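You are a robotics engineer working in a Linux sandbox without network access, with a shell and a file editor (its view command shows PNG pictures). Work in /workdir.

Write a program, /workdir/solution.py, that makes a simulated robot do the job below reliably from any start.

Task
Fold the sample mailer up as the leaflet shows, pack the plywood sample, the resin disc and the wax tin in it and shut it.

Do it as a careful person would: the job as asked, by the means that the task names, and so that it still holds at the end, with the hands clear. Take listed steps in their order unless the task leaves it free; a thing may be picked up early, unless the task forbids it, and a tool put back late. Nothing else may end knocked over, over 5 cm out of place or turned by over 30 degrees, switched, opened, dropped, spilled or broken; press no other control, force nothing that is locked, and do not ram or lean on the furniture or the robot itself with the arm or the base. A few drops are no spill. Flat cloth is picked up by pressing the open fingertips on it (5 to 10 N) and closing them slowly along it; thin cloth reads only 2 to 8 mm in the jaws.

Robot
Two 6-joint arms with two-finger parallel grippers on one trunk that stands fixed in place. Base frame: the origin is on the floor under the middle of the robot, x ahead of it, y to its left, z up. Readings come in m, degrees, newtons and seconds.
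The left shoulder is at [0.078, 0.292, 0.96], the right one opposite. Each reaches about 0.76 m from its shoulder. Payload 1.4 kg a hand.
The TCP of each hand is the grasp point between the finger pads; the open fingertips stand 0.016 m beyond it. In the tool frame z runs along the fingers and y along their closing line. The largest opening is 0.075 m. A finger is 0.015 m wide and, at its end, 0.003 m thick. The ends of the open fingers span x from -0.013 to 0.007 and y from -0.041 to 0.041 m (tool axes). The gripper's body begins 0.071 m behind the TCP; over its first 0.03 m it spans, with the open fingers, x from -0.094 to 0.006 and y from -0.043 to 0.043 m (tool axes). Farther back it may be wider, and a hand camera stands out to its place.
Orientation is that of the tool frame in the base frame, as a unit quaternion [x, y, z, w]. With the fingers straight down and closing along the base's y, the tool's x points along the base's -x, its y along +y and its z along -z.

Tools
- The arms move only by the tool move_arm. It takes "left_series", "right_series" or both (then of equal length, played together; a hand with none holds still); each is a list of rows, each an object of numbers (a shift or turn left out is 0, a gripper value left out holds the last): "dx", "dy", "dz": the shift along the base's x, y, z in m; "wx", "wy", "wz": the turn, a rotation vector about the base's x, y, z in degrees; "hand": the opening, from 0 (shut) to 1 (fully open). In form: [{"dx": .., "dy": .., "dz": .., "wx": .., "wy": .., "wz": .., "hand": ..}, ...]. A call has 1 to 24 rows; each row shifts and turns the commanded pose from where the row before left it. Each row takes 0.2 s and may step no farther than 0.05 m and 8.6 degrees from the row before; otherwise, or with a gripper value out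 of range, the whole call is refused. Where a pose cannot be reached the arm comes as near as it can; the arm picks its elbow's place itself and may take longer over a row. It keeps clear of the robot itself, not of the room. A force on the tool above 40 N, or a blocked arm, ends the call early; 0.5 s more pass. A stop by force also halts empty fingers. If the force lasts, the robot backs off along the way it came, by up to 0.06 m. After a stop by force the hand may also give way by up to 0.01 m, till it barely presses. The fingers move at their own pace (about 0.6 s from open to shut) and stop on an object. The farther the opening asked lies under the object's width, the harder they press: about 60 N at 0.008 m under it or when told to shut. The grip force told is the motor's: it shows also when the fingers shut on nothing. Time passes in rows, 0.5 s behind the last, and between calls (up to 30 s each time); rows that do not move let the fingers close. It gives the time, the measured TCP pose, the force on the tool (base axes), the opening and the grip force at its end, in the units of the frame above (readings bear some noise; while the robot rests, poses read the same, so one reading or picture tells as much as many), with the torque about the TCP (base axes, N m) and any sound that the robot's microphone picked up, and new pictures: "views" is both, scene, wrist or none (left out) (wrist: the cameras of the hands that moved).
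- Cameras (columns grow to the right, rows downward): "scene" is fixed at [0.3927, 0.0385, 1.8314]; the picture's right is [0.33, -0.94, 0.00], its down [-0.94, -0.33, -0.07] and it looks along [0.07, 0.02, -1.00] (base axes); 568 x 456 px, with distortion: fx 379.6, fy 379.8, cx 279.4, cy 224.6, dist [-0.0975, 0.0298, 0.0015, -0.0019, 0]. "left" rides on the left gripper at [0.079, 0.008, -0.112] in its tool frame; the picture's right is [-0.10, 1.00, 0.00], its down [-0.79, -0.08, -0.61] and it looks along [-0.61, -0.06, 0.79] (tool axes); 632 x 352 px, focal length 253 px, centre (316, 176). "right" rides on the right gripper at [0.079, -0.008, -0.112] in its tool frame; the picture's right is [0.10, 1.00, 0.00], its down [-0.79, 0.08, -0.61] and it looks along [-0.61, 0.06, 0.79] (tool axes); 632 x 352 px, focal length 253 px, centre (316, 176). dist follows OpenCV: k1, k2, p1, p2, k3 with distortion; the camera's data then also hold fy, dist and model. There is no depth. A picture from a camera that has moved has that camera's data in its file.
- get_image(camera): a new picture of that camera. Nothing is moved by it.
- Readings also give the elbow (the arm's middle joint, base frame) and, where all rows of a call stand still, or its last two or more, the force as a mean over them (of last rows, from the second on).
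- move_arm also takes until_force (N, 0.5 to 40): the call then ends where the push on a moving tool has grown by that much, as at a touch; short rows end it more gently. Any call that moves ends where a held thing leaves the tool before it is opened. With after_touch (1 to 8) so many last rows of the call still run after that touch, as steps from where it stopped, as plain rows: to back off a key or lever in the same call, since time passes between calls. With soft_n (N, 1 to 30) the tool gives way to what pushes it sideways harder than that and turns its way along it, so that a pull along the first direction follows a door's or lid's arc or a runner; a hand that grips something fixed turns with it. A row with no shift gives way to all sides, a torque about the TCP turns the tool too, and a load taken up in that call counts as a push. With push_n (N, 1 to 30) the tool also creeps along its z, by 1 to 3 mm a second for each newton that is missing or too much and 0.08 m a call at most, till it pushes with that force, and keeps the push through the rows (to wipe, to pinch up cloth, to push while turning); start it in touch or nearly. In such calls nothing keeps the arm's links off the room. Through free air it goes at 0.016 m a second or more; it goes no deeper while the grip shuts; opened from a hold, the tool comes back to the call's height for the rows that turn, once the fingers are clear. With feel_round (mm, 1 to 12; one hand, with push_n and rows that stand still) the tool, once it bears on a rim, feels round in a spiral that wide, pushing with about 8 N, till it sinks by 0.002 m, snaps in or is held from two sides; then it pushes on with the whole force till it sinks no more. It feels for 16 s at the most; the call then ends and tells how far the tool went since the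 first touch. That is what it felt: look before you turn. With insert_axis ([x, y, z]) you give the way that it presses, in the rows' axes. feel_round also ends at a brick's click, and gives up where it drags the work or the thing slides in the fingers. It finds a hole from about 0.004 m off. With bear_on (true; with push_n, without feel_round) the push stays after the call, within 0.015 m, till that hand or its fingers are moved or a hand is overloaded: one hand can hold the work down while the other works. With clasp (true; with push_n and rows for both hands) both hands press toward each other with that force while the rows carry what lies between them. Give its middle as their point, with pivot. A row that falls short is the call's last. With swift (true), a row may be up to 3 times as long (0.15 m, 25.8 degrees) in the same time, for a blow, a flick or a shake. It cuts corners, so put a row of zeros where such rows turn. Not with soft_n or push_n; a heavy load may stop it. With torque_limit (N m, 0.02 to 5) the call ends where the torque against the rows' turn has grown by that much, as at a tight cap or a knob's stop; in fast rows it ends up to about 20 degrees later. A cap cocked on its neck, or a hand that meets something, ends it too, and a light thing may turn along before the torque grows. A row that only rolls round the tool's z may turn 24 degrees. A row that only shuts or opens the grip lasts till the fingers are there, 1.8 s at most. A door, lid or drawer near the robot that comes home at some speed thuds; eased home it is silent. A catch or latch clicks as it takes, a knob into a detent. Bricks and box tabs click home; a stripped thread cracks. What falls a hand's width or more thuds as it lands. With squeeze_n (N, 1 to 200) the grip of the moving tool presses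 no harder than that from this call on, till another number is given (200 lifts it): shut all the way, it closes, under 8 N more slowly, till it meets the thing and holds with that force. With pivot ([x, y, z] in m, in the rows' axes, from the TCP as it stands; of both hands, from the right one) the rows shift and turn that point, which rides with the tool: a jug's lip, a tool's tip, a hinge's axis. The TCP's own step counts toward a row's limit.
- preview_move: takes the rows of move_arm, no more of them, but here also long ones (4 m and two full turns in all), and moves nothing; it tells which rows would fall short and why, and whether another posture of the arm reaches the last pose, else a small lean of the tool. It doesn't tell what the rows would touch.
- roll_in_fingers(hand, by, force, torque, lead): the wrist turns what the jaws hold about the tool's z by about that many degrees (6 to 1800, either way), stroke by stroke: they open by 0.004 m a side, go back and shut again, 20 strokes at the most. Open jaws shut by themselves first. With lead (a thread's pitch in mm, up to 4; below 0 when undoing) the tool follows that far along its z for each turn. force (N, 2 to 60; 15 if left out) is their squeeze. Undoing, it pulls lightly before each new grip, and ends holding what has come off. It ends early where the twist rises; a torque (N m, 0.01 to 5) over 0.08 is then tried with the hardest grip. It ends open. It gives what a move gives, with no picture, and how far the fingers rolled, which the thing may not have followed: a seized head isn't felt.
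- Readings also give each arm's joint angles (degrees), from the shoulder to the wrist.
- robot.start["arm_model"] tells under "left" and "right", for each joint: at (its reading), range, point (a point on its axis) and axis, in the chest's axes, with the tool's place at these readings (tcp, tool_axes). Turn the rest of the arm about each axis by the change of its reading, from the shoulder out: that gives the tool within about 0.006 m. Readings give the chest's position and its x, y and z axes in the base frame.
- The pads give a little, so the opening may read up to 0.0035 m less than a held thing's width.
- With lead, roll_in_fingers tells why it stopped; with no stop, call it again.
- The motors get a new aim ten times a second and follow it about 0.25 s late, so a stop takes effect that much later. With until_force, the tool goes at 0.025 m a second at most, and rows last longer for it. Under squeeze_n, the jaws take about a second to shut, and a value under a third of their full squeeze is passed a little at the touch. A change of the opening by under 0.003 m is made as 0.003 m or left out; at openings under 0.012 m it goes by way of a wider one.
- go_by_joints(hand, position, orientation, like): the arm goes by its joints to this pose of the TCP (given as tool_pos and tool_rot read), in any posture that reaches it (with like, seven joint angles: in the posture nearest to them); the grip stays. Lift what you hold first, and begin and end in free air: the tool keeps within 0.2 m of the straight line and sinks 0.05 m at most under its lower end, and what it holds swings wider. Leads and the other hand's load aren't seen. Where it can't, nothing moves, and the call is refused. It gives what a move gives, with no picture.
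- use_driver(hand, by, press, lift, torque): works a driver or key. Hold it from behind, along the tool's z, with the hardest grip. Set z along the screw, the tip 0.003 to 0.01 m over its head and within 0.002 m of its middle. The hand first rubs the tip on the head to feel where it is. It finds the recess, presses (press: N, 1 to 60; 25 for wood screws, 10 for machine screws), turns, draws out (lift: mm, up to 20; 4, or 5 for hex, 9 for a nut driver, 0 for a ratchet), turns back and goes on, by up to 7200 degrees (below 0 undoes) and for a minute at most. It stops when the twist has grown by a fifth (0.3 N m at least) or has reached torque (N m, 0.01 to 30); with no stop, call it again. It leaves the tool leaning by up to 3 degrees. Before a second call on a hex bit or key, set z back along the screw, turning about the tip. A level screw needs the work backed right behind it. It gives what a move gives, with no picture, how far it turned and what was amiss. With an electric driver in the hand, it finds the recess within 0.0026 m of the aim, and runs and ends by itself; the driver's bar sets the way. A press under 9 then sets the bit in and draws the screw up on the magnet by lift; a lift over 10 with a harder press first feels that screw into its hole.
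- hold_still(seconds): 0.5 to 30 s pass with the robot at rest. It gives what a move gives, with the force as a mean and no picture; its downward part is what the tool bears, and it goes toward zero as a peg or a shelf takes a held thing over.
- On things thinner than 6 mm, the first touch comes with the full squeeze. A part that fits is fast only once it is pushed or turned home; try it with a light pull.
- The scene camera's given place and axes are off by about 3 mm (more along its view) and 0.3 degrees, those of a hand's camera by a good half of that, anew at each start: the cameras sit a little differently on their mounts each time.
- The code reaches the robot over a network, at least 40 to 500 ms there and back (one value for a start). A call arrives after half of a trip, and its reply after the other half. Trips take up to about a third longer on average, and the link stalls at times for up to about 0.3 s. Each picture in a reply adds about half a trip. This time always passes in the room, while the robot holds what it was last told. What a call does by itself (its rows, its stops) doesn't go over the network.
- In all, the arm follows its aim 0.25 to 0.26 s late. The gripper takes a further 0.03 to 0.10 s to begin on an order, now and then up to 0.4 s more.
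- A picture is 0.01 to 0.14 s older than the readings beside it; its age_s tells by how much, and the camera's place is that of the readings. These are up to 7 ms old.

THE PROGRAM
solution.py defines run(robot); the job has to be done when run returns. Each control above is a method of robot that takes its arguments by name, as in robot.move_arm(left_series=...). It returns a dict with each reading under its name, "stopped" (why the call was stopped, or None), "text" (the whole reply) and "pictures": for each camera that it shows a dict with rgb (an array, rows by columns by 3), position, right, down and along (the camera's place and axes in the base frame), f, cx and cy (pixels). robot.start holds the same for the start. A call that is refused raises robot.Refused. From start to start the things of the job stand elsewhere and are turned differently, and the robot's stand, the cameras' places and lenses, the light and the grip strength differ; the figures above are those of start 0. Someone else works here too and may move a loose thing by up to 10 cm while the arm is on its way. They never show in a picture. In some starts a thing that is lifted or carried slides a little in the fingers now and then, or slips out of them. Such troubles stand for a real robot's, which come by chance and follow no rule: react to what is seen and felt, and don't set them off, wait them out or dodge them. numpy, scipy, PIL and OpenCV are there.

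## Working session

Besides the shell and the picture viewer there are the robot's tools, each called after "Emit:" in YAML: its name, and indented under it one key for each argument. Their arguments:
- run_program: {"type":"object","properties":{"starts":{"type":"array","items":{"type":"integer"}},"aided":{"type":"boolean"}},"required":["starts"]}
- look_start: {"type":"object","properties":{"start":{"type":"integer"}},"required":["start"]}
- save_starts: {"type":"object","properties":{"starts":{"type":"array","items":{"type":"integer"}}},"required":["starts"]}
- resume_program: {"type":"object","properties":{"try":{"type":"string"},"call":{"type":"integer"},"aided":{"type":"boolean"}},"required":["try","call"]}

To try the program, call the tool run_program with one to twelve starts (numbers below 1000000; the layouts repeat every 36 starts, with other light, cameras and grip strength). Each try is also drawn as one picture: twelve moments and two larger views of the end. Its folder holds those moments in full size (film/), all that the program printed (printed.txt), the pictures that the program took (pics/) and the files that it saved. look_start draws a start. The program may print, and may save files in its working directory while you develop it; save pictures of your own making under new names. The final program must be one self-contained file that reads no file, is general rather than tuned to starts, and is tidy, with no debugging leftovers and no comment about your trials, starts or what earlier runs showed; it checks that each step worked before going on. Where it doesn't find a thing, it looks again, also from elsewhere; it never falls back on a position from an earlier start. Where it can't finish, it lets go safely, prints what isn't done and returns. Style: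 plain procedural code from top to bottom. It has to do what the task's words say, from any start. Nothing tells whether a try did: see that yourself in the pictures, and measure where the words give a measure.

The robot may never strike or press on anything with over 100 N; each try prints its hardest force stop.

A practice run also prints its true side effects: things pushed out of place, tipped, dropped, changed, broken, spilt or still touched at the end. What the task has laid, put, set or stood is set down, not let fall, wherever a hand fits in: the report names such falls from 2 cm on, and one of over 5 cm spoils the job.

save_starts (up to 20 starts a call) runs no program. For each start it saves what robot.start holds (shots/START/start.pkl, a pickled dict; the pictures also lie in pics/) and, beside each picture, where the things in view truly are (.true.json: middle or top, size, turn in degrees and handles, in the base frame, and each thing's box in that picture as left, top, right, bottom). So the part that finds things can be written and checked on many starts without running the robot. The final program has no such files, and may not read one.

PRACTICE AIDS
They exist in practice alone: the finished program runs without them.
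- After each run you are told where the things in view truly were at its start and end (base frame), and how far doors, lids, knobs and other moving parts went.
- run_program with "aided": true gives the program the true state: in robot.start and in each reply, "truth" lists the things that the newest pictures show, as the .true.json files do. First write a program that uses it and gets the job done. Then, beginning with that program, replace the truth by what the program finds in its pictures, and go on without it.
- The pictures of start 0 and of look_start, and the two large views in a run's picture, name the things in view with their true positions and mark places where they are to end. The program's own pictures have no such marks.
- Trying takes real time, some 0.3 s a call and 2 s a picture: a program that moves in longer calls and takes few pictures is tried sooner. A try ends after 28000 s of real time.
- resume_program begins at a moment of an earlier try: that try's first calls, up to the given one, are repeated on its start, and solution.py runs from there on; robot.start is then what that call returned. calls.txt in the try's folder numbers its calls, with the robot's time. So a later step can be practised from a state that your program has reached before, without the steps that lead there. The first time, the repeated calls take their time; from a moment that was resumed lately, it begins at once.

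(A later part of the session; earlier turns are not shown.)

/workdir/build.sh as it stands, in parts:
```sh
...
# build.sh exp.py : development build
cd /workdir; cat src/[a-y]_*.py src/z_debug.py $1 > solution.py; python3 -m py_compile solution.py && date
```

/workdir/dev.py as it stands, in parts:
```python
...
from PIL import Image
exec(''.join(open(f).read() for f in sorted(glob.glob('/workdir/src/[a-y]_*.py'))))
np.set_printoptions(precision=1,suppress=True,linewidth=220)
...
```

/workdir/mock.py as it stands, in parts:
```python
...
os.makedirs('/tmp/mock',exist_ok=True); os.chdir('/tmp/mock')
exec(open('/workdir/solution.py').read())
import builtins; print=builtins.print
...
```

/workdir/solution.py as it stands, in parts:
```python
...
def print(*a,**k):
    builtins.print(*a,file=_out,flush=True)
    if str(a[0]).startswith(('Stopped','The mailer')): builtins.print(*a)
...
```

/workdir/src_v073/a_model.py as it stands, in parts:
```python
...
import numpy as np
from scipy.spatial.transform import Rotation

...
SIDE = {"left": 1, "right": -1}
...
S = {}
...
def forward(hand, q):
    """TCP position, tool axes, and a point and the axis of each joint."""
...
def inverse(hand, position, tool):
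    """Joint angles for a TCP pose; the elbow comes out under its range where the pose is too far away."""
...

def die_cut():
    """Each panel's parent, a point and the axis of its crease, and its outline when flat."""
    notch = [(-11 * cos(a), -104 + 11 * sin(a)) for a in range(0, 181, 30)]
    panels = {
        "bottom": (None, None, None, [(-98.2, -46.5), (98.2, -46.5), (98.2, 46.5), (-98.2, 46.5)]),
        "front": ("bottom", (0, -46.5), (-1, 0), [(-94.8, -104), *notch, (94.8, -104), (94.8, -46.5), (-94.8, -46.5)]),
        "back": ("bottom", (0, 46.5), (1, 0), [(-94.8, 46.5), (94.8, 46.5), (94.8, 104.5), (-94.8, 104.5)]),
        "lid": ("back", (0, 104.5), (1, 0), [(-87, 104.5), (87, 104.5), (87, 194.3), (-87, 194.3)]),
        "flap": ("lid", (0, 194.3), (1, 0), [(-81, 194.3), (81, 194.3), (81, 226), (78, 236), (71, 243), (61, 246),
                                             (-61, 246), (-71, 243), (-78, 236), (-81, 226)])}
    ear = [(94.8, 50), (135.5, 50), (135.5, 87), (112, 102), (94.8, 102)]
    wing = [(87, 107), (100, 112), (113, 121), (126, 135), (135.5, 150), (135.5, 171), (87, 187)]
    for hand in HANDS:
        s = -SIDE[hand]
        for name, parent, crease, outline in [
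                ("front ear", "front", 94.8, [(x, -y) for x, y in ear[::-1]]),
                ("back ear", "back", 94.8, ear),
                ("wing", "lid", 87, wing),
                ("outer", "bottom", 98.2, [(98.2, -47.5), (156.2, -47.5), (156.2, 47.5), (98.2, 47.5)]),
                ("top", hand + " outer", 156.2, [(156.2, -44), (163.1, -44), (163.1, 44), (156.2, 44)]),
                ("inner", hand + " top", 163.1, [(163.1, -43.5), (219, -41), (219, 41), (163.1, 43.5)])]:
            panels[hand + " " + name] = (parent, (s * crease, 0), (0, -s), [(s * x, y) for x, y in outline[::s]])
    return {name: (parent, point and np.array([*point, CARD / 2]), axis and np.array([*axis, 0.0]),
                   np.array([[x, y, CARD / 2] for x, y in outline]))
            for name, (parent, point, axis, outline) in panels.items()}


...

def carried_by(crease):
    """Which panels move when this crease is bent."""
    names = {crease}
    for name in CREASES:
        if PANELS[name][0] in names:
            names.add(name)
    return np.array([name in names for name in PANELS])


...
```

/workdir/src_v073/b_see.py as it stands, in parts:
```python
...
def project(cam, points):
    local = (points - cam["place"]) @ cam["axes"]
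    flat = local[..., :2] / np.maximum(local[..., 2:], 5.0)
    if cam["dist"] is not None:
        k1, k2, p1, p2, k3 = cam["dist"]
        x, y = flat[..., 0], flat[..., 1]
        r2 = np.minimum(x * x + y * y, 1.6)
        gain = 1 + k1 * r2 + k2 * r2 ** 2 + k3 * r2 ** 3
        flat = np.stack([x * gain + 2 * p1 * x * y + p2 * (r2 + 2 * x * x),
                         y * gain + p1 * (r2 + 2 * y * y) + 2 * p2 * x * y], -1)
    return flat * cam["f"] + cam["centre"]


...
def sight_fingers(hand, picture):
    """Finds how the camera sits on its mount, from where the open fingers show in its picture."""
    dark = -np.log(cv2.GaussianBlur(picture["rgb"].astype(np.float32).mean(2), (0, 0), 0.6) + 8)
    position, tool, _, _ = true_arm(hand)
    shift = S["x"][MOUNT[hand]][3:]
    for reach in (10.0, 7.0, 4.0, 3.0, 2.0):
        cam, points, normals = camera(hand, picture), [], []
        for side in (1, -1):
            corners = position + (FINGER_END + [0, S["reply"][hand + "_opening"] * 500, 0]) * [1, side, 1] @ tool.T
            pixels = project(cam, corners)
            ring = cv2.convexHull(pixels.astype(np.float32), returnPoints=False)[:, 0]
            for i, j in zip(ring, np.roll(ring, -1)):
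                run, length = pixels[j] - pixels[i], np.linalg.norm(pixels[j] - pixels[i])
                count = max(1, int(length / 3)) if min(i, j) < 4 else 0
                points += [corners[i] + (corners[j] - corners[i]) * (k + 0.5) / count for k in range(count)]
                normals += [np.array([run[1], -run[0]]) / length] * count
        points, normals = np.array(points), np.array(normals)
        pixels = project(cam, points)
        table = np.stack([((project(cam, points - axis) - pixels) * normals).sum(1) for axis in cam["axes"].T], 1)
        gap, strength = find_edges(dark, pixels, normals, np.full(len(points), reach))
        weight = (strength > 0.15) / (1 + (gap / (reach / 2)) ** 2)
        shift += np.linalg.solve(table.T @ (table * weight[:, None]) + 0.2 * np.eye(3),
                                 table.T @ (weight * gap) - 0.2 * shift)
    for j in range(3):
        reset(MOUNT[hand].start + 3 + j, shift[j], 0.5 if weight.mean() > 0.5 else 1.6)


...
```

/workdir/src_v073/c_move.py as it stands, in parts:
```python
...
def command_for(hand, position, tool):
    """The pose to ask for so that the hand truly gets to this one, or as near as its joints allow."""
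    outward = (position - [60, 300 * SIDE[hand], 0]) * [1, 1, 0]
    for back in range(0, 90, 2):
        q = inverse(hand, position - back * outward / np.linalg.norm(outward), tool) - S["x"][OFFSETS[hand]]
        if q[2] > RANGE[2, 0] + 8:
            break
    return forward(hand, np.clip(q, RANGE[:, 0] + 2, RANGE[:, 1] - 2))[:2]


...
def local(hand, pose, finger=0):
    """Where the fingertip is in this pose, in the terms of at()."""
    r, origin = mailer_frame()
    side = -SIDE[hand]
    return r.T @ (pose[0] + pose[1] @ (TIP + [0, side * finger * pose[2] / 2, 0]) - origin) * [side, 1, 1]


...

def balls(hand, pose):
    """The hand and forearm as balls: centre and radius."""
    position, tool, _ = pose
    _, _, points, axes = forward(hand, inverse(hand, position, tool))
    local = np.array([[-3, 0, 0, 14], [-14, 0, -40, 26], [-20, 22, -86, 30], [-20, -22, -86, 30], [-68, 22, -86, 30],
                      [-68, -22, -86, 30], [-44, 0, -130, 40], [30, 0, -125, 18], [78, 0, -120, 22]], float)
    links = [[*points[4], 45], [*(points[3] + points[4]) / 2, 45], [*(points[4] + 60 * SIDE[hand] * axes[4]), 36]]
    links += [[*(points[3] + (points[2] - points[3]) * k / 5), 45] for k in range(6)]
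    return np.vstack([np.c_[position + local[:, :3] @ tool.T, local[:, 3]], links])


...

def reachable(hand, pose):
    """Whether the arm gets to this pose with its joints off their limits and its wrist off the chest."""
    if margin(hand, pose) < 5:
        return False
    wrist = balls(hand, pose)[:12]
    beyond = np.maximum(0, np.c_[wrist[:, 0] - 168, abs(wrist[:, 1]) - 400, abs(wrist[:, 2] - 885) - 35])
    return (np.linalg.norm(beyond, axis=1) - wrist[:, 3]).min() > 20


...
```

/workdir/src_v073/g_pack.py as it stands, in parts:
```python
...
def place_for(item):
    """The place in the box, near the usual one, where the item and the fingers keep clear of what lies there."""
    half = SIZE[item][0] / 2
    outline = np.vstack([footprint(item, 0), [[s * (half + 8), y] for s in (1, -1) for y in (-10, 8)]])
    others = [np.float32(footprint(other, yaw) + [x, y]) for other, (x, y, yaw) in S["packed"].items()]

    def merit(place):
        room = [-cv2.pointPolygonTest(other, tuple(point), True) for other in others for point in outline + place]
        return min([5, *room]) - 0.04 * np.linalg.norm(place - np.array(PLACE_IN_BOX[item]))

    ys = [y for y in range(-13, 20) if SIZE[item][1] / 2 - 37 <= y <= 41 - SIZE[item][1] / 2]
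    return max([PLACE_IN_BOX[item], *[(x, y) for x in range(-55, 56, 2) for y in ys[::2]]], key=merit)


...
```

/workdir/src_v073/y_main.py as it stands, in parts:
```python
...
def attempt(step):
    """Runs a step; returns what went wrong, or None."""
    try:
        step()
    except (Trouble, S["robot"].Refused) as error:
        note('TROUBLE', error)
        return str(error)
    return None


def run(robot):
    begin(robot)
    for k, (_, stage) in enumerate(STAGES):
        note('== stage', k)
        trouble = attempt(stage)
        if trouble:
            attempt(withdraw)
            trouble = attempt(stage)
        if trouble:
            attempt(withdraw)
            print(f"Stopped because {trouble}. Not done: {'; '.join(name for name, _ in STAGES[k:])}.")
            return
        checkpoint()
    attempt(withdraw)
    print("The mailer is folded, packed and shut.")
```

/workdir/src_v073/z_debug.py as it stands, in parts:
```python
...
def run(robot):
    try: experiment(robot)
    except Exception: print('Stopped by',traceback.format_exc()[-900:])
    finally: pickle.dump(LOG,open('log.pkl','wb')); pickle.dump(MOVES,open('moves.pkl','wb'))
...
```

```bash
cd /workdir && sed -i 's/np.clip(q, RANGE\[:, 0\] + 2, RANGE\[:, 1\] - 2)/np.clip(q, RANGE[:, 0] + 3, RANGE[:, 1] - 3)/' src/c_move.py && python3 - <<'E'
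p='src/y_main.py'; s=open(p).read()
s=s.replace('''    except (Trouble, S["robot"].Refused) as error:''','''    except (Trouble, S["robot"].Refused, ValueError, cv2.error) as error:''')
s=s.replace('''        return str(error)
''','''        return str(error) or "a step has failed"
''')
open(p,'w').write(s)
p='src/a_model.py'; s=open(p).read()
if not s.startswith('"""'):
    s='''"""Folds the sample mailer as its leaflet shows, packs the three samples in it and shuts it.

The samples are put aside and the flat blank is pushed before the robot. One hand then holds the card down while the
other bends each crease far enough that it springs back to square: front and back walls, ears, and the side walls,
whose tabs click into the bottom. The samples are set in, the lid's wings and flap are bent, and the flap is tucked
in. After each step a model of the mailer is fitted to the pictures, and a step that has not worked is done again.
"""
'''+s
open(p,'w').write(s)
E
cat > final.py <<'E'
# final.py : writes solution.py without the development lines, and checks it
import ast,glob,re,builtins,sys
DEBUG={'say','est','note','things','tab','snap','checkpoint','full'}
text=''.join(open(f).read() for f in sorted(glob.glob('/workdir/src/[a-y]_*.py')))
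drop=set()
for node in ast.walk(ast.parse(text)):
    if isinstance(node,ast.Expr) and isinstance(node.value,ast.Call) and getattr(node.value.func,'id','') in DEBUG:
        drop|=set(range(node.lineno,node.end_lineno+1))
lines=text.split('\n')
for n in drop: assert re.match(r'\s*('+'|'.join(DEBUG)+r')\(',lines[n-1]),lines[n-1]
text='\n'.join(l for n,l in enumerate(lines,1) if n not in drop)
text=re.sub(r'\n+(# -{20,})',r'\n\n\n\1',text).rstrip('\n')+'\n'
tree=ast.parse(text)
top={n.name for n in tree.body if isinstance(n,(ast.FunctionDef,ast.ClassDef))}|{t.id for n in tree.body if isinstance(n,ast.Assign) for x in n.targets for t in ast.walk(x) if isinstance(t,ast.Name)}
used={n.id for n in ast.walk(tree) if isinstance(n,ast.Name) and isinstance(n.ctx,ast.Load)}
print('unused top-level:',top-used-{'run'})
known=top|set(dir(builtins))|{'cv2','np','Rotation'}
for f in tree.body:
    if isinstance(f,ast.FunctionDef):
        st={n.id for n in ast.walk(f) if isinstance(n,ast.Name) and isinstance(n.ctx,ast.Store)}|{n.arg for n in ast.walk(f) if isinstance(n,ast.arg)}|{n.name for n in ast.walk(f) if isinstance(n,(ast.FunctionDef,ast.ExceptHandler)) and n is not f}
        ld={n.id for n in ast.walk(f) if isinstance(n,ast.Name) and isinstance(n.ctx,ast.Load)}
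        if st-ld-{'_',None}: print(f.name,'unused',st-ld-{'_',None})
        if ld-st-known: print(f.name,'UNDEFINED',ld-st-known)
        if st&top: print(f.name,'shadows',st&top)
print('long',[n for n,l in enumerate(text.split('\n'),1) if len(l)>120],'lines',text.count('\n'))
open(sys.argv[1] if sys.argv[1:] else '/workdir/solution.py','w').write(text)
E
python3 final.py /tmp/final_test.py; grep -n ";" /tmp/final_test.py | grep -v '"""' | cut -c1-140; grep -n "#" /tmp/final_test.py | cut -c1-150
```

```text
unused top-level: {'apart'}
die_cut shadows {'outline'}
edge_samples shadows {'outline'}
project shadows {'local'}
sight_fingers shadows {'run'}
balls shadows {'local'}
place_for shadows {'outline'}
long [] lines 2052
2049:            print(f"Stopped because {trouble}. Not done: {'; '.join(name for name, _ in STAGES[k:])}.")
12:# Lengths are in mm and angles in degrees. The mailer's own frame has its origin on the table under the middle of
13:# the bottom panel, x along the box (left end negative), y towards the lid and z up.
57:# ---------------------------------------------------------------- the arms
98:# ---------------------------------------------------------------- the mailer
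168:# ---------------------------------------------------------------- seeing
169:# One state vector, with its covariance, holds the mailer's pose and creases, the offsets of each arm's joints, the
170:# errors of the cameras' mounts, and the play that is new in each picture. Every picture refines it.
558:# ---------------------------------------------------------------- moving
559:# A pose is (TCP position, tool axes, opening), truly, in the base frame.
755:# ---------------------------------------------------------------- finding things on the table
915:# ---------------------------------------------------------------- arranging the table
1264:# ---------------------------------------------------------------- folding
1730:# ---------------------------------------------------------------- packing
1833:# ---------------------------------------------------------------- shutting
1982:# ---------------------------------------------------------------- the job
```

```bash
cd /workdir && python3 - <<'E'
import re
def sub(p,pairs):
    s=open(p).read()
    for a,b in pairs:
        assert a in s,(p,a); s=s.replace(a,b)
    open(p,'w').write(s)
s=open('src/c_move.py').read()
old=s[s.index('def balls(hand, pose):'):s.index('def reachable(')]
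open('src/z_debug.py','a').write(old)
sub('src/c_move.py',[(old,'''def wrist_balls(hand, pose):
    """The hand and its wrist as balls: centre and radius."""
    position, tool, _ = pose
    _, _, points, axes = forward(hand, inverse(hand, position, tool))
    gripper = np.array([[-3, 0, 0, 14], [-14, 0, -40, 26], [-20, 22, -86, 30], [-20, -22, -86, 30], [-68, 22, -86, 30],
                        [-68, -22, -86, 30], [-44, 0, -130, 40], [30, 0, -125, 18], [78, 0, -120, 22]], float)
    motors = [[*points[4], 45], [*(points[3] + points[4]) / 2, 45], [*(points[4] + 60 * SIDE[hand] * axes[4]), 36]]
    return np.vstack([np.c_[position + gripper[:, :3] @ tool.T, gripper[:, 3]], motors])


'''),('wrist = balls(hand, pose)[:12]','wrist = wrist_balls(hand, pose)')])
s=open('src/a_model.py').read()
a,b=s.index('def die_cut():'),s.index('def carried_by')
body=s[a:b]
head,rest=body.split('when flat."""',1)
rest=re.sub(r'\boutline\b','corners',rest)
open('src/a_model.py','w').write(s[:a]+head+'when flat."""'+rest+s[b:])
sub('src/b_see.py',[('''    local = (points - cam["place"]) @ cam["axes"]
    flat = local[..., :2] / np.maximum(local[..., 2:], 5.0)''','''    rays = (points - cam["place"]) @ cam["axes"]
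    flat = rays[..., :2] / np.maximum(rays[..., 2:], 5.0)'''),
('run, length = pixels[j] - pixels[i]','edge, length = pixels[j] - pixels[i]'),('np.array([run[1], -run[0]])','np.array([edge[1], -edge[0]])')])
sub('src/g_pack.py',[('    outline = np.vstack(','    needed = np.vstack('),('for point in outline + place','for point in needed + place')])
E
./build.sh exp.py; timeout 250 python3 mock.py 397 0 -92 | tail -4;  timeout 250 python3 mock.py 445 5 -88 | tail -22 | cut -c1-160; python3 final.py
```

```text
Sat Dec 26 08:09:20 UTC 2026
stage 7
stage 8
stage 9
mock ok, sim time 616
stage 1
   lift_walls>poke:1366 {'hands finger-body': 26}
   lift_walls>lift_by_wing:1409 {'hands finger-yawmotor': 26}
stage 2
stage 3
stage 4
stage 5
stage 6
   pack>pick:1044 {'r chest body': 28, 'l chest cam': 27}
   pack>pick:1057 {'r chest body': 29}
   pack>pick:1058 {'r chest wrist': 28}
   pack>pick:1059 {'r chest wrist': 28}
   pack>pick:1061 {'r chest body': 30}
   put_in>carry:1082 {'r chest body': 30, 'r chest cam': 24}
stage 7
stage 8
stage 9
mock ok, sim time 643
unused top-level: set()
long [] lines 2047
```

Emit:
run_program:
  starts: [1008,1009,1010,1011,1013,1014,1015,1016,1019,1021,1022,1023]
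  aided: false

```text
start 1008: the program ran to its end; ended at 989 s after 822 calls; force stops 0; side effects: none; picture: runs/074_start1008/film.png
truly, at the start (base frame, m): sample mailer middle [0.485, 0.105, 0.741], turned -11.0 degrees; plywood sample middle [0.366, -0.074, 0.749], turned -64.0 degrees; sample mailer inside top [0.486, 0.109, 0.743], turned -11.0 degrees; resin disc middle [0.378, -0.205, 0.748], turned -20.0 degrees; wax tin middle [0.426, 0.418, 0.749], turned 174.0 degrees; sample mailer left back ear middle [0.387, 0.2, 0.741], turned to 0.0 degrees (shut 90.0, open 0.0); sample mailer left lid wing middle [0.408, 0.272, 0.741], turned to 0.0 degrees (shut 90.0, open 0.0); sample mailer left wall top middle [0.328, 0.136, 0.741], turned to -0.0 degrees (shut 90.0, open 0.0); sample mailer left outer wall middle [0.36, 0.13, 0.741], turned to -0.0 degrees (shut 90.0, open 0.0); sample mailer left inner wall middle [0.298, 0.142, 0.741], turned to -0.0 degrees (shut 90.0, open 0.0); sample mailer left front ear middle [0.358, 0.055, 0.741], turned to -0.0 degrees (shut 90.0, open 0.0); sample mailer back wall middle [0.5, 0.18, 0.741], turned to -0.0 degrees (shut 90.0, open 0.0); sample mailer lid middle [0.514, 0.252, 0.741], turned to -0.0 degrees (shut 90.0, open 0.0); sample mailer tuck flap middle [0.527, 0.321, 0.741], turned to -0.0 degrees (shut 90.0, open 0.0); sample mailer front wall middle [0.471, 0.031, 0.741], turned to 0.0 degrees (shut 90.0, open 0.0); sample mailer right lid wing middle [0.62, 0.231, 0.741], turned to 0.0 degrees (shut 90.0, open 0.0)
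truly, at the end (base frame, m): sample mailer left wall top middle [0.407, 0.117, 0.799], turned to 94.7 degrees (shut 90.0, open 0.0); sample mailer left outer wall middle [0.407, 0.12, 0.771], turned to 89.5 degrees (shut 90.0, open 0.0); sample mailer left inner wall middle [0.407, 0.113, 0.771], turned to 84.6 degrees (shut 90.0, open 0.0); sample mailer left lid wing middle [0.408, 0.108, 0.776], turned to 92.3 degrees (shut 90.0, open 0.0); sample mailer right wall top middle [0.407, -0.074, 0.8], turned to 89.3 degrees (shut 90.0, open 0.0); sample mailer right outer wall middle [0.407, -0.077, 0.771], turned to 89.5 degrees (shut 90.0, open 0.0); sample mailer right inner wall middle [0.407, -0.07, 0.771], turned to 90.0 degrees (shut 90.0, open 0.0); sample mailer lid middle [0.407, 0.022, 0.797], turned to 91.5 degrees (shut 90.0, open 0.0); sample mailer front wall middle [0.36, 0.022, 0.77], turned to 89.1 degrees (shut 90.0, open 0.0); sample mailer back wall middle [0.453, 0.022, 0.771], turned to 91.3 degrees (shut 90.0, open 0.0)
truly, parts that move: sample mailer left back ear turns from 90 (shut) to 0 (open) degrees: 0 at the start, -1 to 144.6 on the way, 89.4 at the end; sample mailer left lid wing turns from 90 (shut) to 0 (open) degrees: 0 at the start, -0.1 to 162.9 on the way, 92.3 at the end; sample mailer left wall top turns from 90 (shut) to 0 (open) degrees: -0 at the start, -1.2 to 155.7 on the way, 94.7 at the end; sample mailer left outer wall turns from 90 (shut) to 0 (open) degrees: -0 at the start, -0.1 to 90.4 on the way, 89.5 at the end; sample mailer left inner wall turns from 90 (shut) to 0 (open) degrees: -0 at the start, -1.6 to 112 on the way, 84.6 at the end; sample mailer left front ear turns from 90 (shut) to 0 (open) degrees: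 -0 at the start, -12 to 152.7 on the way, 89.4 at the end; sample mailer back wall turns from 90 (shut) to 0 (open) degrees: -0 at the start, -0.3 to 91.4 on the way, 91.3 at the end; sample mailer lid turns from 90 (shut) to 0 (open) degrees: -0 at the start, -13.1 to 91.5 on the way, 91.5 at the end
The mailer is folded, packed and shut.

start 1009: the program ran to its end; ended at 809 s after 745 calls; force stops 0; side effects: none; picture: runs/074_start1009/film.png
truly, at the start (base frame, m): sample mailer middle [0.42, 0.087, 0.741], turned -91.0 degrees; plywood sample middle [0.5, -0.09, 0.749], turned 105.0 degrees; sample mailer inside top [0.424, 0.087, 0.743], turned -91.0 degrees; resin disc middle [0.323, -0.116, 0.748], turned 153.0 degrees; wax tin middle [0.495, 0.36, 0.749], turned 127.0 degrees; sample mailer right front ear middle [0.343, -0.026, 0.741], turned to -0.0 degrees (shut 90.0, open 0.0); sample mailer right outer wall middle [0.417, -0.04, 0.741], turned to -0.0 degrees (shut 90.0, open 0.0); sample mailer right wall top middle [0.416, -0.073, 0.741], turned to -0.0 degrees (shut 90.0, open 0.0); sample mailer left front ear middle [0.348, 0.204, 0.741], turned to -0.0 degrees (shut 90.0, open 0.0); sample mailer front wall middle [0.345, 0.089, 0.741], turned to 0.0 degrees (shut 90.0, open 0.0); sample mailer right inner wall middle [0.415, -0.104, 0.741], turned to -0.0 degrees (shut 90.0, open 0.0); sample mailer left outer wall middle [0.423, 0.215, 0.741], turned to -0.0 degrees (shut 90.0, open 0.0); sample mailer left wall top middle [0.423, 0.247, 0.741], turned to -0.0 degrees (shut 90.0, open 0.0); sample mailer left inner wall middle [0.424, 0.278, 0.741], turned to -0.0 degrees (shut 90.0, open 0.0); sample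 mailer right back ear middle [0.491, -0.029, 0.741], turned to 0.0 degrees (shut 90.0, open 0.0); sample mailer left back ear middle [0.496, 0.2, 0.741], turned to 0.0 degrees (shut 90.0, open 0.0)
truly, at the end (base frame, m): sample mailer left wall top middle [0.393, 0.091, 0.799], turned to 94.5 degrees (shut 90.0, open 0.0); sample mailer right wall top middle [0.401, -0.099, 0.799], turned to 94.2 degrees (shut 90.0, open 0.0); sample mailer left outer wall middle [0.393, 0.094, 0.771], turned to 89.5 degrees (shut 90.0, open 0.0); sample mailer right outer wall middle [0.401, -0.103, 0.771], turned to 89.5 degrees (shut 90.0, open 0.0); sample mailer left lid wing middle [0.395, 0.082, 0.777], turned to 93.2 degrees (shut 90.0, open 0.0); sample mailer right inner wall middle [0.401, -0.096, 0.771], turned to 85.1 degrees (shut 90.0, open 0.0); sample mailer lid middle [0.397, -0.004, 0.797], turned to 91.4 degrees (shut 90.0, open 0.0); sample mailer front wall middle [0.35, -0.006, 0.77], turned to 89.1 degrees (shut 90.0, open 0.0)
truly, parts that move: sample mailer right front ear turns from 90 (shut) to 0 (open) degrees: -0 at the start, -15.9 to 162.6 on the way, 89.4 at the end; sample mailer right outer wall turns from 90 (shut) to 0 (open) degrees: -0 at the start, -0.2 to 90.4 on the way, 89.5 at the end; sample mailer right wall top turns from 90 (shut) to 0 (open) degrees: -0 at the start, -0 to 152.9 on the way, 94.2 at the end; sample mailer left front ear turns from 90 (shut) to 0 (open) degrees: -0 at the start, -15.9 to 153.7 on the way, 89.4 at the end; sample mailer front wall turns from 90 (shut) to 0 (open) degrees: 0 at the start, 0 to 142.1 on the way, 89.1 at the end; sample mailer right inner wall turns from 90 (shut) to 0 (open)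 degrees: -0 at the start, -0.3 to 111.3 on the way, 85.1 at the end; sample mailer left outer wall turns from 90 (shut) to 0 (open) degrees: -0 at the start, -0.1 to 90.4 on the way, 89.5 at the end; sample mailer left wall top turns from 90 (shut) to 0 (open) degrees: -0 at the start, -0 to 153.4 on the way, 94.5 at the end
The mailer is folded, packed and shut.

start 1010: the program ran to its end; ended at 37 s after 42 calls; force stops 0; side effects: none; picture: runs/074_start1010/film.png
truly, at the start (base frame, m): sample mailer middle [0.434, 0.043, 0.741], turned 145.0 degrees; plywood sample middle [0.482, -0.216, 0.749], turned 74.0 degrees; sample mailer inside top [0.432, 0.04, 0.743], turned 145.0 degrees; resin disc middle [0.543, -0.298, 0.748], turned -58.0 degrees; wax tin middle [0.396, 0.32, 0.749], turned -111.0 degrees; sample mailer right wall top middle [0.304, 0.136, 0.741], turned to -0.0 degrees (shut 90.0, open 0.0); sample mailer right inner wall middle [0.278, 0.154, 0.741], turned to -0.0 degrees (shut 90.0, open 0.0); sample mailer right outer wall middle [0.33, 0.117, 0.741], turned to -0.0 degrees (shut 90.0, open 0.0); sample mailer right front ear middle [0.383, 0.17, 0.741], turned to -0.0 degrees (shut 90.0, open 0.0); sample mailer right back ear middle [0.297, 0.049, 0.741], turned to 0.0 degrees (shut 90.0, open 0.0); sample mailer right lid wing middle [0.26, -0.016, 0.741], turned to 0.0 degrees (shut 90.0, open 0.0); sample mailer front wall middle [0.478, 0.104, 0.741], turned to 0.0 degrees (shut 90.0, open 0.0); sample mailer back wall middle [0.39, -0.019, 0.741], turned to -0.0 degrees (shut 90.0, open 0.0); sample mailer lid middle [0.347, -0.079, 0.741], turned to -0.0 degrees (shut 90.0, open 0.0); sample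 mailer tuck flap middle [0.307, -0.136, 0.741], turned to -0.0 degrees (shut 90.0, open 0.0); sample mailer left front ear middle [0.571, 0.037, 0.741], turned to -0.0 degrees (shut 90.0, open 0.0)
truly, at the end (base frame, m): sample mailer middle [0.434, 0.043, 0.741], turned 145.0 degrees; plywood sample middle [0.482, -0.216, 0.749], turned 74.0 degrees; sample mailer inside top [0.432, 0.04, 0.743], turned 145.0 degrees; resin disc middle [0.543, -0.298, 0.748], turned -58.0 degrees; wax tin middle [0.396, 0.32, 0.749], turned -111.0 degrees; sample mailer right inner wall middle [0.278, 0.154, 0.741], turned to -0.0 degrees (shut 90.0, open 0.0); sample mailer right front ear middle [0.383, 0.17, 0.741], turned to -0.0 degrees (shut 90.0, open 0.0); sample mailer right wall top middle [0.304, 0.136, 0.741], turned to -0.0 degrees (shut 90.0, open 0.0); sample mailer tuck flap middle [0.307, -0.136, 0.741], turned to -0.0 degrees (shut 90.0, open 0.0); sample mailer right outer wall middle [0.33, 0.117, 0.741], turned to -0.0 degrees (shut 90.0, open 0.0); sample mailer left lid wing middle [0.436, -0.141, 0.741], turned to 0.0 degrees (shut 90.0, open 0.0); sample mailer lid middle [0.347, -0.079, 0.741], turned to -0.0 degrees (shut 90.0, open 0.0); sample mailer front wall middle [0.478, 0.104, 0.741], turned to 0.0 degrees (shut 90.0, open 0.0); sample mailer right back ear middle [0.297, 0.049, 0.741], turned to 0.0 degrees (shut 90.0, open 0.0); sample mailer left back ear middle [0.485, -0.084, 0.741], turned to 0.0 degrees (shut 90.0, open 0.0); sample mailer right lid wing middle [0.26, -0.016, 0.741], turned to 0.0 degrees (shut 90.0, open 0.0)
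truly, parts that move: sample mailer right wall top turns from 90 (shut) to 0 (open) degrees: -0 at the start, -0 to -0 on the way, -0 at the end; sample mailer right inner wall turns from 90 (shut) to 0 (open) degrees: -0 at the start, -0 to -0 on the way, -0 at the end; sample mailer right outer wall turns from 90 (shut) to 0 (open) degrees: -0 at the start, -0 to -0 on the way, -0 at the end; sample mailer right front ear turns from 90 (shut) to 0 (open) degrees: -0 at the start, -0 to -0 on the way, -0 at the end; sample mailer right back ear turns from 90 (shut) to 0 (open) degrees: 0 at the start, 0 to 0 on the way, 0 at the end; sample mailer right lid wing turns from 90 (shut) to 0 (open) degrees: 0 at the start, 0 to 0 on the way, 0 at the end; sample mailer front wall turns from 90 (shut) to 0 (open) degrees: 0 at the start, 0 to 0 on the way, 0 at the end; sample mailer back wall turns from 90 (shut) to 0 (open) degrees: -0 at the start, -0 to -0 on the way, -0 at the end
Stopped because the mailer is not to be seen. Not done: laying out the blank; creasing the front and back walls; standing them up; folding in the left ears; folding in the right ears; locking the side walls; packing the samples; folding the wings and the flap; shutting the lid.

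start 1011: the program ran to its end; ended at 1066 s after 853 calls; force stops 0; side effects: none; picture: runs/074_start1011/film.png
truly, at the start (base frame, m): sample mailer middle [0.315, 0.242, 0.741], turned -143.0 degrees; plywood sample middle [0.308, -0.16, 0.749], turned 3.0 degrees; sample mailer inside top [0.317, 0.239, 0.743], turned -143.0 degrees; resin disc middle [0.554, 0.016, 0.748], turned -111.0 degrees; wax tin middle [0.34, 0.456, 0.749], turned -57.0 degrees; sample mailer right lid wing middle [0.318, 0.058, 0.741], turned to 0.0 degrees (shut 90.0, open 0.0); sample mailer right back ear middle [0.267, 0.114, 0.741], turned to 0.0 degrees (shut 90.0, open 0.0); sample mailer right wall top middle [0.187, 0.146, 0.741], turned to -0.0 degrees (shut 90.0, open 0.0); sample mailer right inner wall middle [0.162, 0.127, 0.741], turned to -0.0 degrees (shut 90.0, open 0.0); sample mailer right outer wall middle [0.213, 0.165, 0.741], turned to -0.0 degrees (shut 90.0, open 0.0); sample mailer front wall middle [0.27, 0.302, 0.741], turned to 0.0 degrees (shut 90.0, open 0.0); sample mailer lid middle [0.405, 0.122, 0.741], turned to -0.0 degrees (shut 90.0, open 0.0); sample mailer left front ear middle [0.362, 0.37, 0.741], turned to -0.0 degrees (shut 90.0, open 0.0); sample mailer back wall middle [0.36, 0.181, 0.741], turned to -0.0 degrees (shut 90.0, open 0.0); sample mailer tuck flap middle [0.447, 0.066, 0.741], turned to -0.0 degrees (shut 90.0, open 0.0); sample mailer left outer wall middle [0.417, 0.318, 0.741], turned to -0.0 degrees (shut 90.0, open 0.0)
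truly, at the end (base frame, m): sample mailer left wall top middle [0.411, 0.095, 0.799], turned to 94.4 degrees (shut 90.0, open 0.0); sample mailer right wall top middle [0.409, -0.095, 0.799], turned to 94.3 degrees (shut 90.0, open 0.0); sample mailer left outer wall middle [0.411, 0.098, 0.771], turned to 89.5 degrees (shut 90.0, open 0.0); sample mailer left inner wall middle [0.411, 0.091, 0.771], turned to 84.9 degrees (shut 90.0, open 0.0); sample mailer left lid wing middle [0.412, 0.085, 0.777], turned to 93.8 degrees (shut 90.0, open 0.0); sample mailer right outer wall middle [0.409, -0.099, 0.771], turned to 89.5 degrees (shut 90.0, open 0.0); sample mailer right inner wall middle [0.409, -0.092, 0.771], turned to 84.9 degrees (shut 90.0, open 0.0); sample mailer front wall middle [0.363, 0.0, 0.77], turned to 89.1 degrees (shut 90.0, open 0.0); sample mailer lid middle [0.41, 0.0, 0.797], turned to 91.5 degrees (shut 90.0, open 0.0); sample mailer tuck flap middle [0.366, 0.0, 0.769], turned to 88.1 degrees (shut 90.0, open 0.0)
truly, parts that move: sample mailer right lid wing turns from 90 (shut) to 0 (open) degrees: 0 at the start, -1.9 to 162.8 on the way, 93.7 at the end; sample mailer right back ear turns from 90 (shut) to 0 (open) degrees: 0 at the start, -6.2 to 151.2 on the way, 89.4 at the end; sample mailer right wall top turns from 90 (shut) to 0 (open) degrees: -0 at the start, -0.1 to 102.4 on the way, 94.3 at the end; sample mailer right inner wall turns from 90 (shut) to 0 (open) degrees: -0 at the start, -4.1 to 111.6 on the way, 84.9 at the end; sample mailer right outer wall turns from 90 (shut) to 0 (open) degrees: -0 at the start, -0.2 to 90.4 on the way, 89.5 at the end; sample mailer front wall turns from 90 (shut) to 0 (open)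 degrees: 0 at the start, -0.1 to 140 on the way, 89.1 at the end; sample mailer lid turns from 90 (shut) to 0 (open) degrees: -0 at the start, -13.1 to 91.5 on the way, 91.5 at the end; sample mailer left front ear turns from 90 (shut) to 0 (open) degrees: -0 at the start, -10.8 to 165.4 on the way, 89.4 at the end
The mailer is folded, packed and shut.

start 1013: the program ran to its end; ended at 860 s after 772 calls; force stops 1, the hardest at 40 N; side effects: none; picture: runs/074_start1013/film.png
truly, at the start (base frame, m): sample mailer middle [0.472, -0.044, 0.741], turned -69.0 degrees; plywood sample middle [0.647, -0.245, 0.749], turned -121.0 degrees; sample mailer inside top [0.476, -0.042, 0.743], turned -69.0 degrees; resin disc middle [0.371, -0.272, 0.748], turned 118.0 degrees; wax tin middle [0.526, 0.275, 0.749], turned 158.0 degrees; sample mailer left front ear middle [0.363, 0.038, 0.741], turned to -0.0 degrees (shut 90.0, open 0.0); sample mailer left wall top middle [0.416, 0.106, 0.741], turned to -0.0 degrees (shut 90.0, open 0.0); sample mailer left inner wall middle [0.405, 0.136, 0.741], turned to -0.0 degrees (shut 90.0, open 0.0); sample mailer left outer wall middle [0.427, 0.076, 0.741], turned to -0.0 degrees (shut 90.0, open 0.0); sample mailer left back ear middle [0.501, 0.09, 0.741], turned to 0.0 degrees (shut 90.0, open 0.0); sample mailer front wall middle [0.402, -0.07, 0.741], turned to 0.0 degrees (shut 90.0, open 0.0); sample mailer right front ear middle [0.443, -0.177, 0.741], turned to -0.0 degrees (shut 90.0, open 0.0); sample mailer back wall middle [0.543, -0.017, 0.741], turned to -0.0 degrees (shut 90.0, open 0.0); sample mailer left lid wing middle [0.574, 0.11, 0.741], turned to 0.0 degrees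 (shut 90.0, open 0.0); sample mailer right outer wall middle [0.517, -0.163, 0.741], turned to -0.0 degrees (shut 90.0, open 0.0); sample mailer right wall top middle [0.528, -0.193, 0.741], turned to -0.0 degrees (shut 90.0, open 0.0)
truly, at the end (base frame, m): sample mailer left wall top middle [0.433, 0.109, 0.799], turned to 94.6 degrees (shut 90.0, open 0.0); sample mailer left outer wall middle [0.434, 0.113, 0.771], turned to 89.5 degrees (shut 90.0, open 0.0); sample mailer left lid wing middle [0.435, 0.1, 0.777], turned to 93.2 degrees (shut 90.0, open 0.0); sample mailer right wall top middle [0.424, -0.081, 0.799], turned to 94.5 degrees (shut 90.0, open 0.0); sample mailer right outer wall middle [0.424, -0.084, 0.771], turned to 89.5 degrees (shut 90.0, open 0.0); sample mailer right inner wall middle [0.424, -0.077, 0.771], turned to 84.8 degrees (shut 90.0, open 0.0); sample mailer front wall middle [0.382, 0.017, 0.77], turned to 89.1 degrees (shut 90.0, open 0.0); sample mailer lid middle [0.429, 0.014, 0.797], turned to 91.5 degrees (shut 90.0, open 0.0); sample mailer back wall middle [0.475, 0.012, 0.771], turned to 91.3 degrees (shut 90.0, open 0.0)
truly, parts that move: sample mailer left front ear turns from 90 (shut) to 0 (open) degrees: -0 at the start, -14.8 to 160.2 on the way, 89.4 at the end; sample mailer left wall top turns from 90 (shut) to 0 (open) degrees: -0 at the start, -0 to 156.7 on the way, 94.6 at the end; sample mailer left inner wall turns from 90 (shut) to 0 (open) degrees: -0 at the start, -0 to 112.5 on the way, 84.6 at the end; sample mailer left outer wall turns from 90 (shut) to 0 (open) degrees: -0 at the start, -0.1 to 90.4 on the way, 89.5 at the end; sample mailer left back ear turns from 90 (shut) to 0 (open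) degrees: 0 at the start, -1.1 to 148.5 on the way, 89.4 at the end; sample mailer front wall turns from 90 (shut) to 0 (open) degrees: 0 at the start, 0 to 141.9 on the way, 89.1 at the end; sample mailer right front ear turns from 90 (shut) to 0 (open) degrees: -0 at the start, -14.8 to 154.2 on the way, 89.4 at the end; sample mailer back wall turns from 90 (shut) to 0 (open) degrees: -0 at the start, -0.5 to 91.4 on the way, 91.3 at the end
The mailer is folded, packed and shut.

start 1014: the program ran to its end; ended at 863 s after 759 calls; force stops 0; side effects: none; picture: runs/074_start1014/film.png
truly, at the start (base frame, m): sample mailer middle [0.434, 0.168, 0.741], turned -115.0 degrees; plywood sample middle [0.483, -0.231, 0.749], turned -102.0 degrees; sample mailer inside top [0.437, 0.167, 0.743], turned -115.0 degrees; resin disc middle [0.453, -0.059, 0.748], turned -117.0 degrees; wax tin middle [0.508, 0.465, 0.749], turned -48.0 degrees; sample mailer front wall middle [0.365, 0.2, 0.741], turned to 0.0 degrees (shut 90.0, open 0.0); sample mailer right front ear middle [0.318, 0.095, 0.741], turned to -0.0 degrees (shut 90.0, open 0.0); sample mailer right outer wall middle [0.38, 0.053, 0.741], turned to -0.0 degrees (shut 90.0, open 0.0); sample mailer left front ear middle [0.415, 0.304, 0.741], turned to -0.0 degrees (shut 90.0, open 0.0); sample mailer right wall top middle [0.367, 0.023, 0.741], turned to -0.0 degrees (shut 90.0, open 0.0); sample mailer right inner wall middle [0.354, -0.005, 0.741], turned to -0.0 degrees (shut 90.0, open 0.0); sample mailer back wall middle [0.502, 0.137, 0.741], turned to -0.0 degrees (shut 90.0, open 0.0); sample mailer left outer wall middle [0.487, 0.284, 0.741], turned to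 -0.0 degrees (shut 90.0, open 0.0); sample mailer right back ear middle [0.453, 0.033, 0.741], turned to 0.0 degrees (shut 90.0, open 0.0); sample mailer left wall top middle [0.501, 0.314, 0.741], turned to -0.0 degrees (shut 90.0, open 0.0); sample mailer left back ear middle [0.549, 0.242, 0.741], turned to 0.0 degrees (shut 90.0, open 0.0)
truly, at the end (base frame, m): sample mailer left wall top middle [0.443, 0.119, 0.799], turned to 94.6 degrees (shut 90.0, open 0.0); sample mailer left outer wall middle [0.444, 0.122, 0.771], turned to 89.5 degrees (shut 90.0, open 0.0); sample mailer left inner wall middle [0.443, 0.115, 0.771], turned to 84.7 degrees (shut 90.0, open 0.0); sample mailer left lid wing middle [0.444, 0.109, 0.776], turned to 92.8 degrees (shut 90.0, open 0.0); sample mailer right wall top middle [0.422, -0.071, 0.799], turned to 94.5 degrees (shut 90.0, open 0.0); sample mailer right outer wall middle [0.421, -0.074, 0.771], turned to 89.5 degrees (shut 90.0, open 0.0); sample mailer right inner wall middle [0.422, -0.067, 0.771], turned to 84.8 degrees (shut 90.0, open 0.0); sample mailer front wall middle [0.386, 0.029, 0.77], turned to 89.1 degrees (shut 90.0, open 0.0); sample mailer lid middle [0.433, 0.024, 0.797], turned to 91.5 degrees (shut 90.0, open 0.0)
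truly, parts that move: sample mailer front wall turns from 90 (shut) to 0 (open) degrees: 0 at the start, 0 to 142.6 on the way, 89.1 at the end; sample mailer right front ear turns from 90 (shut) to 0 (open) degrees: -0 at the start, -17.5 to 163 on the way, 89.4 at the end; sample mailer right outer wall turns from 90 (shut) to 0 (open) degrees: -0 at the start, -0.2 to 90.3 on the way, 89.5 at the end; sample mailer left front ear turns from 90 (shut) to 0 (open) degrees: -0 at the start, -17.5 to 157.5 on the way, 89.4 at the end; sample mailer right wall top turns from 90 (shut) to 0 (open) degrees: -0 at the start, -0 to 150.7 on the way, 94.5 at the end; sample mailer right inner wall turns from 90 (shut) to 0 (open) degrees: -0 at the start, -0 to 111.6 on the way, 84.8 at the end; sample mailer back wall turns from 90 (shut) to 0 (open) degrees: -0 at the start, -0.4 to 91.4 on the way, 91.3 at the end; sample mailer left outer wall turns from 90 (shut) to 0 (open) degrees: -0 at the start, -0.1 to 90.4 on the way, 89.5 at the end
The mailer is folded, packed and shut.

start 1015: the program ran to its end; ended at 1096 s after 813 calls; force stops 0; side effects: none; picture: runs/074_start1015/film.png
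truly, at the start (base frame, m): sample mailer middle [0.392, 0.149, 0.741], turned 164.0 degrees; plywood sample middle [0.346, -0.206, 0.749], turned 147.0 degrees; sample mailer inside top [0.391, 0.145, 0.743], turned 164.0 degrees; resin disc middle [0.507, -0.221, 0.748], turned -4.0 degrees; wax tin middle [0.302, 0.323, 0.749], turned 29.0 degrees; sample mailer right front ear middle [0.302, 0.251, 0.741], turned to -0.0 degrees (shut 90.0, open 0.0); sample mailer right outer wall middle [0.269, 0.184, 0.741], turned to -0.0 degrees (shut 90.0, open 0.0); sample mailer right wall top middle [0.238, 0.192, 0.741], turned to -0.0 degrees (shut 90.0, open 0.0); sample mailer front wall middle [0.413, 0.221, 0.741], turned to 0.0 degrees (shut 90.0, open 0.0); sample mailer right inner wall middle [0.208, 0.201, 0.741], turned to -0.0 degrees (shut 90.0, open 0.0); sample mailer right back ear middle [0.261, 0.109, 0.741], turned to 0.0 degrees (shut 90.0, open 0.0); sample mailer back wall middle [0.371, 0.076, 0.741], turned to -0.0 degrees (shut 90.0, open 0.0); sample mailer right lid wing middle [0.248, 0.035, 0.741], turned to 0.0 degrees (shut 90.0, open 0.0); sample mailer left front ear middle [0.523, 0.189, 0.741], turned to -0.0 degrees (shut 90.0, open 0.0); sample mailer lid middle [0.351, 0.005, 0.741], turned to -0.0 degrees (shut 90.0, open 0.0); sample mailer left outer wall middle [0.515, 0.114, 0.741], turned to -0.0 degrees (shut 90.0, open 0.0)
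truly, at the end (base frame, m): sample mailer left wall top middle [0.413, 0.115, 0.799], turned to 94.5 degrees (shut 90.0, open 0.0); sample mailer right wall top middle [0.418, -0.075, 0.799], turned to 94.2 degrees (shut 90.0, open 0.0); sample mailer left outer wall middle [0.413, 0.118, 0.771], turned to 89.5 degrees (shut 90.0, open 0.0); sample mailer left inner wall middle [0.413, 0.111, 0.771], turned to 84.8 degrees (shut 90.0, open 0.0); sample mailer right outer wall middle [0.418, -0.079, 0.771], turned to 89.5 degrees (shut 90.0, open 0.0); sample mailer left lid wing middle [0.414, 0.106, 0.777], turned to 93.8 degrees (shut 90.0, open 0.0); sample mailer right inner wall middle [0.417, -0.071, 0.771], turned to 85.1 degrees (shut 90.0, open 0.0); sample mailer lid middle [0.415, 0.02, 0.797], turned to 91.4 degrees (shut 90.0, open 0.0); sample mailer front wall middle [0.368, 0.019, 0.77], turned to 89.1 degrees (shut 90.0, open 0.0)
truly, parts that move: sample mailer right front ear turns from 90 (shut) to 0 (open) degrees: -0 at the start, -12.4 to 161.8 on the way, 89.4 at the end; sample mailer right outer wall turns from 90 (shut) to 0 (open) degrees: -0 at the start, -0.2 to 90.4 on the way, 89.5 at the end; sample mailer right wall top turns from 90 (shut) to 0 (open) degrees: -0 at the start, -0 to 100.3 on the way, 94.2 at the end; sample mailer front wall turns from 90 (shut) to 0 (open) degrees: 0 at the start, -0.1 to 140.7 on the way, 89.1 at the end; sample mailer right inner wall turns from 90 (shut) to 0 (open) degrees: -0 at the start, -0.2 to 111.4 on the way, 85.1 at the end; sample mailer right back ear turns from 90 (shut) to 0 (open) degrees: 0 at the start, -5.2 to 151.5 on the way, 89.4 at the end; sample mailer back wall turns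 from 90 (shut) to 0 (open) degrees: -0 at the start, -0.6 to 107.1 on the way, 91.3 at the end; sample mailer right lid wing turns from 90 (shut) to 0 (open) degrees: 0 at the start, -0.4 to 164.9 on the way, 95.3 at the end
The mailer is folded, packed and shut.

start 1016: the program ran to its end; ended at 1229 s after 830 calls; force stops 0; side effects: none; picture: runs/074_start1016/film.png
truly, at the start (base frame, m): sample mailer middle [0.445, 0.069, 0.741], turned 40.0 degrees; plywood sample middle [0.393, -0.259, 0.749], turned -60.0 degrees; sample mailer inside top [0.443, 0.072, 0.743], turned 40.0 degrees; resin disc middle [0.488, -0.187, 0.748], turned -142.0 degrees; wax tin middle [0.483, 0.43, 0.749], turned 51.0 degrees; sample mailer lid middle [0.349, 0.183, 0.741], turned to -0.0 degrees (shut 90.0, open 0.0); sample mailer left inner wall middle [0.299, -0.055, 0.741], turned to -0.0 degrees (shut 90.0, open 0.0); sample mailer left wall top middle [0.323, -0.035, 0.741], turned to -0.0 degrees (shut 90.0, open 0.0); sample mailer tuck flap middle [0.303, 0.236, 0.741], turned to -0.0 degrees (shut 90.0, open 0.0); sample mailer left outer wall middle [0.348, -0.014, 0.741], turned to -0.0 degrees (shut 90.0, open 0.0); sample mailer left front ear middle [0.405, -0.062, 0.741], turned to -0.0 degrees (shut 90.0, open 0.0); sample mailer back wall middle [0.396, 0.126, 0.741], turned to -0.0 degrees (shut 90.0, open 0.0); sample mailer right lid wing middle [0.431, 0.252, 0.741], turned to 0.0 degrees (shut 90.0, open 0.0); sample mailer left lid wing middle [0.267, 0.113, 0.741], turned to 0.0 degrees (shut 90.0, open 0.0); sample mailer left back ear middle [0.31, 0.051, 0.741], turned to 0.0 degrees (shut 90.0, open 0.0);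 sample mailer right back ear middle [0.485, 0.199, 0.741], turned to 0.0 degrees (shut 90.0, open 0.0)
truly, at the end (base frame, m): sample mailer left wall top middle [0.435, 0.119, 0.799], turned to 94.5 degrees (shut 90.0, open 0.0); sample mailer left outer wall middle [0.435, 0.123, 0.771], turned to 89.5 degrees (shut 90.0, open 0.0); sample mailer left inner wall middle [0.434, 0.116, 0.771], turned to 84.7 degrees (shut 90.0, open 0.0); sample mailer left lid wing middle [0.436, 0.11, 0.777], turned to 93.2 degrees (shut 90.0, open 0.0); sample mailer right wall top middle [0.418, -0.07, 0.799], turned to 94.2 degrees (shut 90.0, open 0.0); sample mailer right outer wall middle [0.417, -0.074, 0.771], turned to 89.5 degrees (shut 90.0, open 0.0); sample mailer right inner wall middle [0.418, -0.067, 0.771], turned to 85.0 degrees (shut 90.0, open 0.0); sample mailer front wall middle [0.379, 0.029, 0.77], turned to 89.1 degrees (shut 90.0, open 0.0); sample mailer lid middle [0.426, 0.025, 0.797], turned to 91.5 degrees (shut 90.0, open 0.0); sample mailer back wall middle [0.472, 0.02, 0.771], turned to 91.3 degrees (shut 90.0, open 0.0)
truly, parts that move: sample mailer lid turns from 90 (shut) to 0 (open) degrees: -0 at the start, -14.4 to 91.5 on the way, 91.5 at the end; sample mailer left inner wall turns from 90 (shut) to 0 (open) degrees: -0 at the start, -1.5 to 113 on the way, 84.7 at the end; sample mailer left wall top turns from 90 (shut) to 0 (open) degrees: -0 at the start, -0 to 154 on the way, 94.5 at the end; sample mailer tuck flap turns from 90 (shut) to 0 (open) degrees: -0 at the start, -3.8 to 136.1 on the way, 88.1 at the end; sample mailer left outer wall turns from 90 (shut) to 0 (open) degrees: -0 at the start, -0.3 to 90.4 on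 the way, 89.5 at the end; sample mailer left front ear turns from 90 (shut) to 0 (open) degrees: -0 at the start, -11 to 159.4 on the way, 89.4 at the end; sample mailer back wall turns from 90 (shut) to 0 (open) degrees: -0 at the start, -0.8 to 91.4 on the way, 91.3 at the end; sample mailer right lid wing turns from 90 (shut) to 0 (open) degrees: 0 at the start, -0.9 to 163.7 on the way, 94.9 at the end
The mailer is folded, packed and shut.

start 1019: the program ran to its end; ended at 958 s after 856 calls; force stops 1, the hardest at 40 N; side effects: none; picture: runs/074_start1019/film.png
truly, at the start (base frame, m): sample mailer middle [0.27, 0.08, 0.741], turned -65.0 degrees; plywood sample middle [0.373, -0.242, 0.749], turned -80.0 degrees; sample mailer inside top [0.273, 0.081, 0.743], turned -65.0 degrees; resin disc middle [0.564, -0.009, 0.748], turned 168.0 degrees; wax tin middle [0.357, 0.343, 0.749], turned -62.0 degrees; sample mailer right inner wall middle [0.352, -0.093, 0.741], turned to -0.0 degrees (shut 90.0, open 0.0); sample mailer right wall top middle [0.338, -0.065, 0.741], turned to -0.0 degrees (shut 90.0, open 0.0); sample mailer right outer wall middle [0.324, -0.035, 0.741], turned to -0.0 degrees (shut 90.0, open 0.0); sample mailer right front ear middle [0.252, -0.056, 0.741], turned to -0.0 degrees (shut 90.0, open 0.0); sample mailer right back ear middle [0.386, 0.007, 0.741], turned to 0.0 degrees (shut 90.0, open 0.0); sample mailer left back ear middle [0.287, 0.215, 0.741], turned to 0.0 degrees (shut 90.0, open 0.0); sample mailer left lid wing middle [0.358, 0.241, 0.741], turned to 0.0 degrees (shut 90.0, open 0.0); sample mailer left outer wall middle [0.215, 0.195, 0.741], turned to -0.0 degrees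 (shut 90.0, open 0.0); sample mailer front wall middle [0.202, 0.048, 0.741], turned to 0.0 degrees (shut 90.0, open 0.0); sample mailer left wall top middle [0.201, 0.224, 0.741], turned to -0.0 degrees (shut 90.0, open 0.0); sample mailer back wall middle [0.338, 0.112, 0.741], turned to -0.0 degrees (shut 90.0, open 0.0)
truly, at the end (base frame, m): sample mailer left wall top middle [0.411, 0.104, 0.799], turned to 94.7 degrees (shut 90.0, open 0.0); sample mailer left outer wall middle [0.41, 0.107, 0.771], turned to 89.5 degrees (shut 90.0, open 0.0); sample mailer right wall top middle [0.414, -0.087, 0.799], turned to 94.5 degrees (shut 90.0, open 0.0); sample mailer left inner wall middle [0.411, 0.1, 0.771], turned to 84.6 degrees (shut 90.0, open 0.0); sample mailer left lid wing middle [0.412, 0.094, 0.777], turned to 93.3 degrees (shut 90.0, open 0.0); sample mailer right outer wall middle [0.414, -0.09, 0.771], turned to 89.5 degrees (shut 90.0, open 0.0); sample mailer right inner wall middle [0.414, -0.083, 0.771], turned to 84.8 degrees (shut 90.0, open 0.0); sample mailer lid middle [0.412, 0.009, 0.797], turned to 91.3 degrees (shut 90.0, open 0.0); sample mailer front wall middle [0.365, 0.008, 0.77], turned to 89.1 degrees (shut 90.0, open 0.0)
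truly, parts that move: sample mailer right inner wall turns from 90 (shut) to 0 (open) degrees: -0 at the start, -0.5 to 112.1 on the way, 84.8 at the end; sample mailer right wall top turns from 90 (shut) to 0 (open) degrees: -0 at the start, -0.1 to 98.8 on the way, 94.5 at the end; sample mailer right outer wall turns from 90 (shut) to 0 (open) degrees: -0 at the start, -0.2 to 90.4 on the way, 89.5 at the end; sample mailer right front ear turns from 90 (shut) to 0 (open) degrees: -0 at the start, -13.4 to 160.6 on the way, 89.4 at the end; sample mailer right back ear turns from 90 (shut) to 0 (open) degrees: 0 at the start, -5.1 to 150.6 on the way, 89.4 at the end; sample mailer left back ear turns from 90 (shut) to 0 (open) degrees: 0 at the start, -1 to 144.9 on the way, 89.4 at the end; sample mailer left lid wing turns from 90 (shut) to 0 (open) degrees: 0 at the start, 0 to 162.5 on the way, 93.3 at the end; sample mailer left outer wall turns from 90 (shut) to 0 (open) degrees: -0 at the start, -0.1 to 90.4 on the way, 89.5 at the end
The mailer is folded, packed and shut.

start 1021: the program ran to its end; ended at 1036 s after 762 calls; force stops 0; side effects: none; picture: runs/074_start1021/film.png
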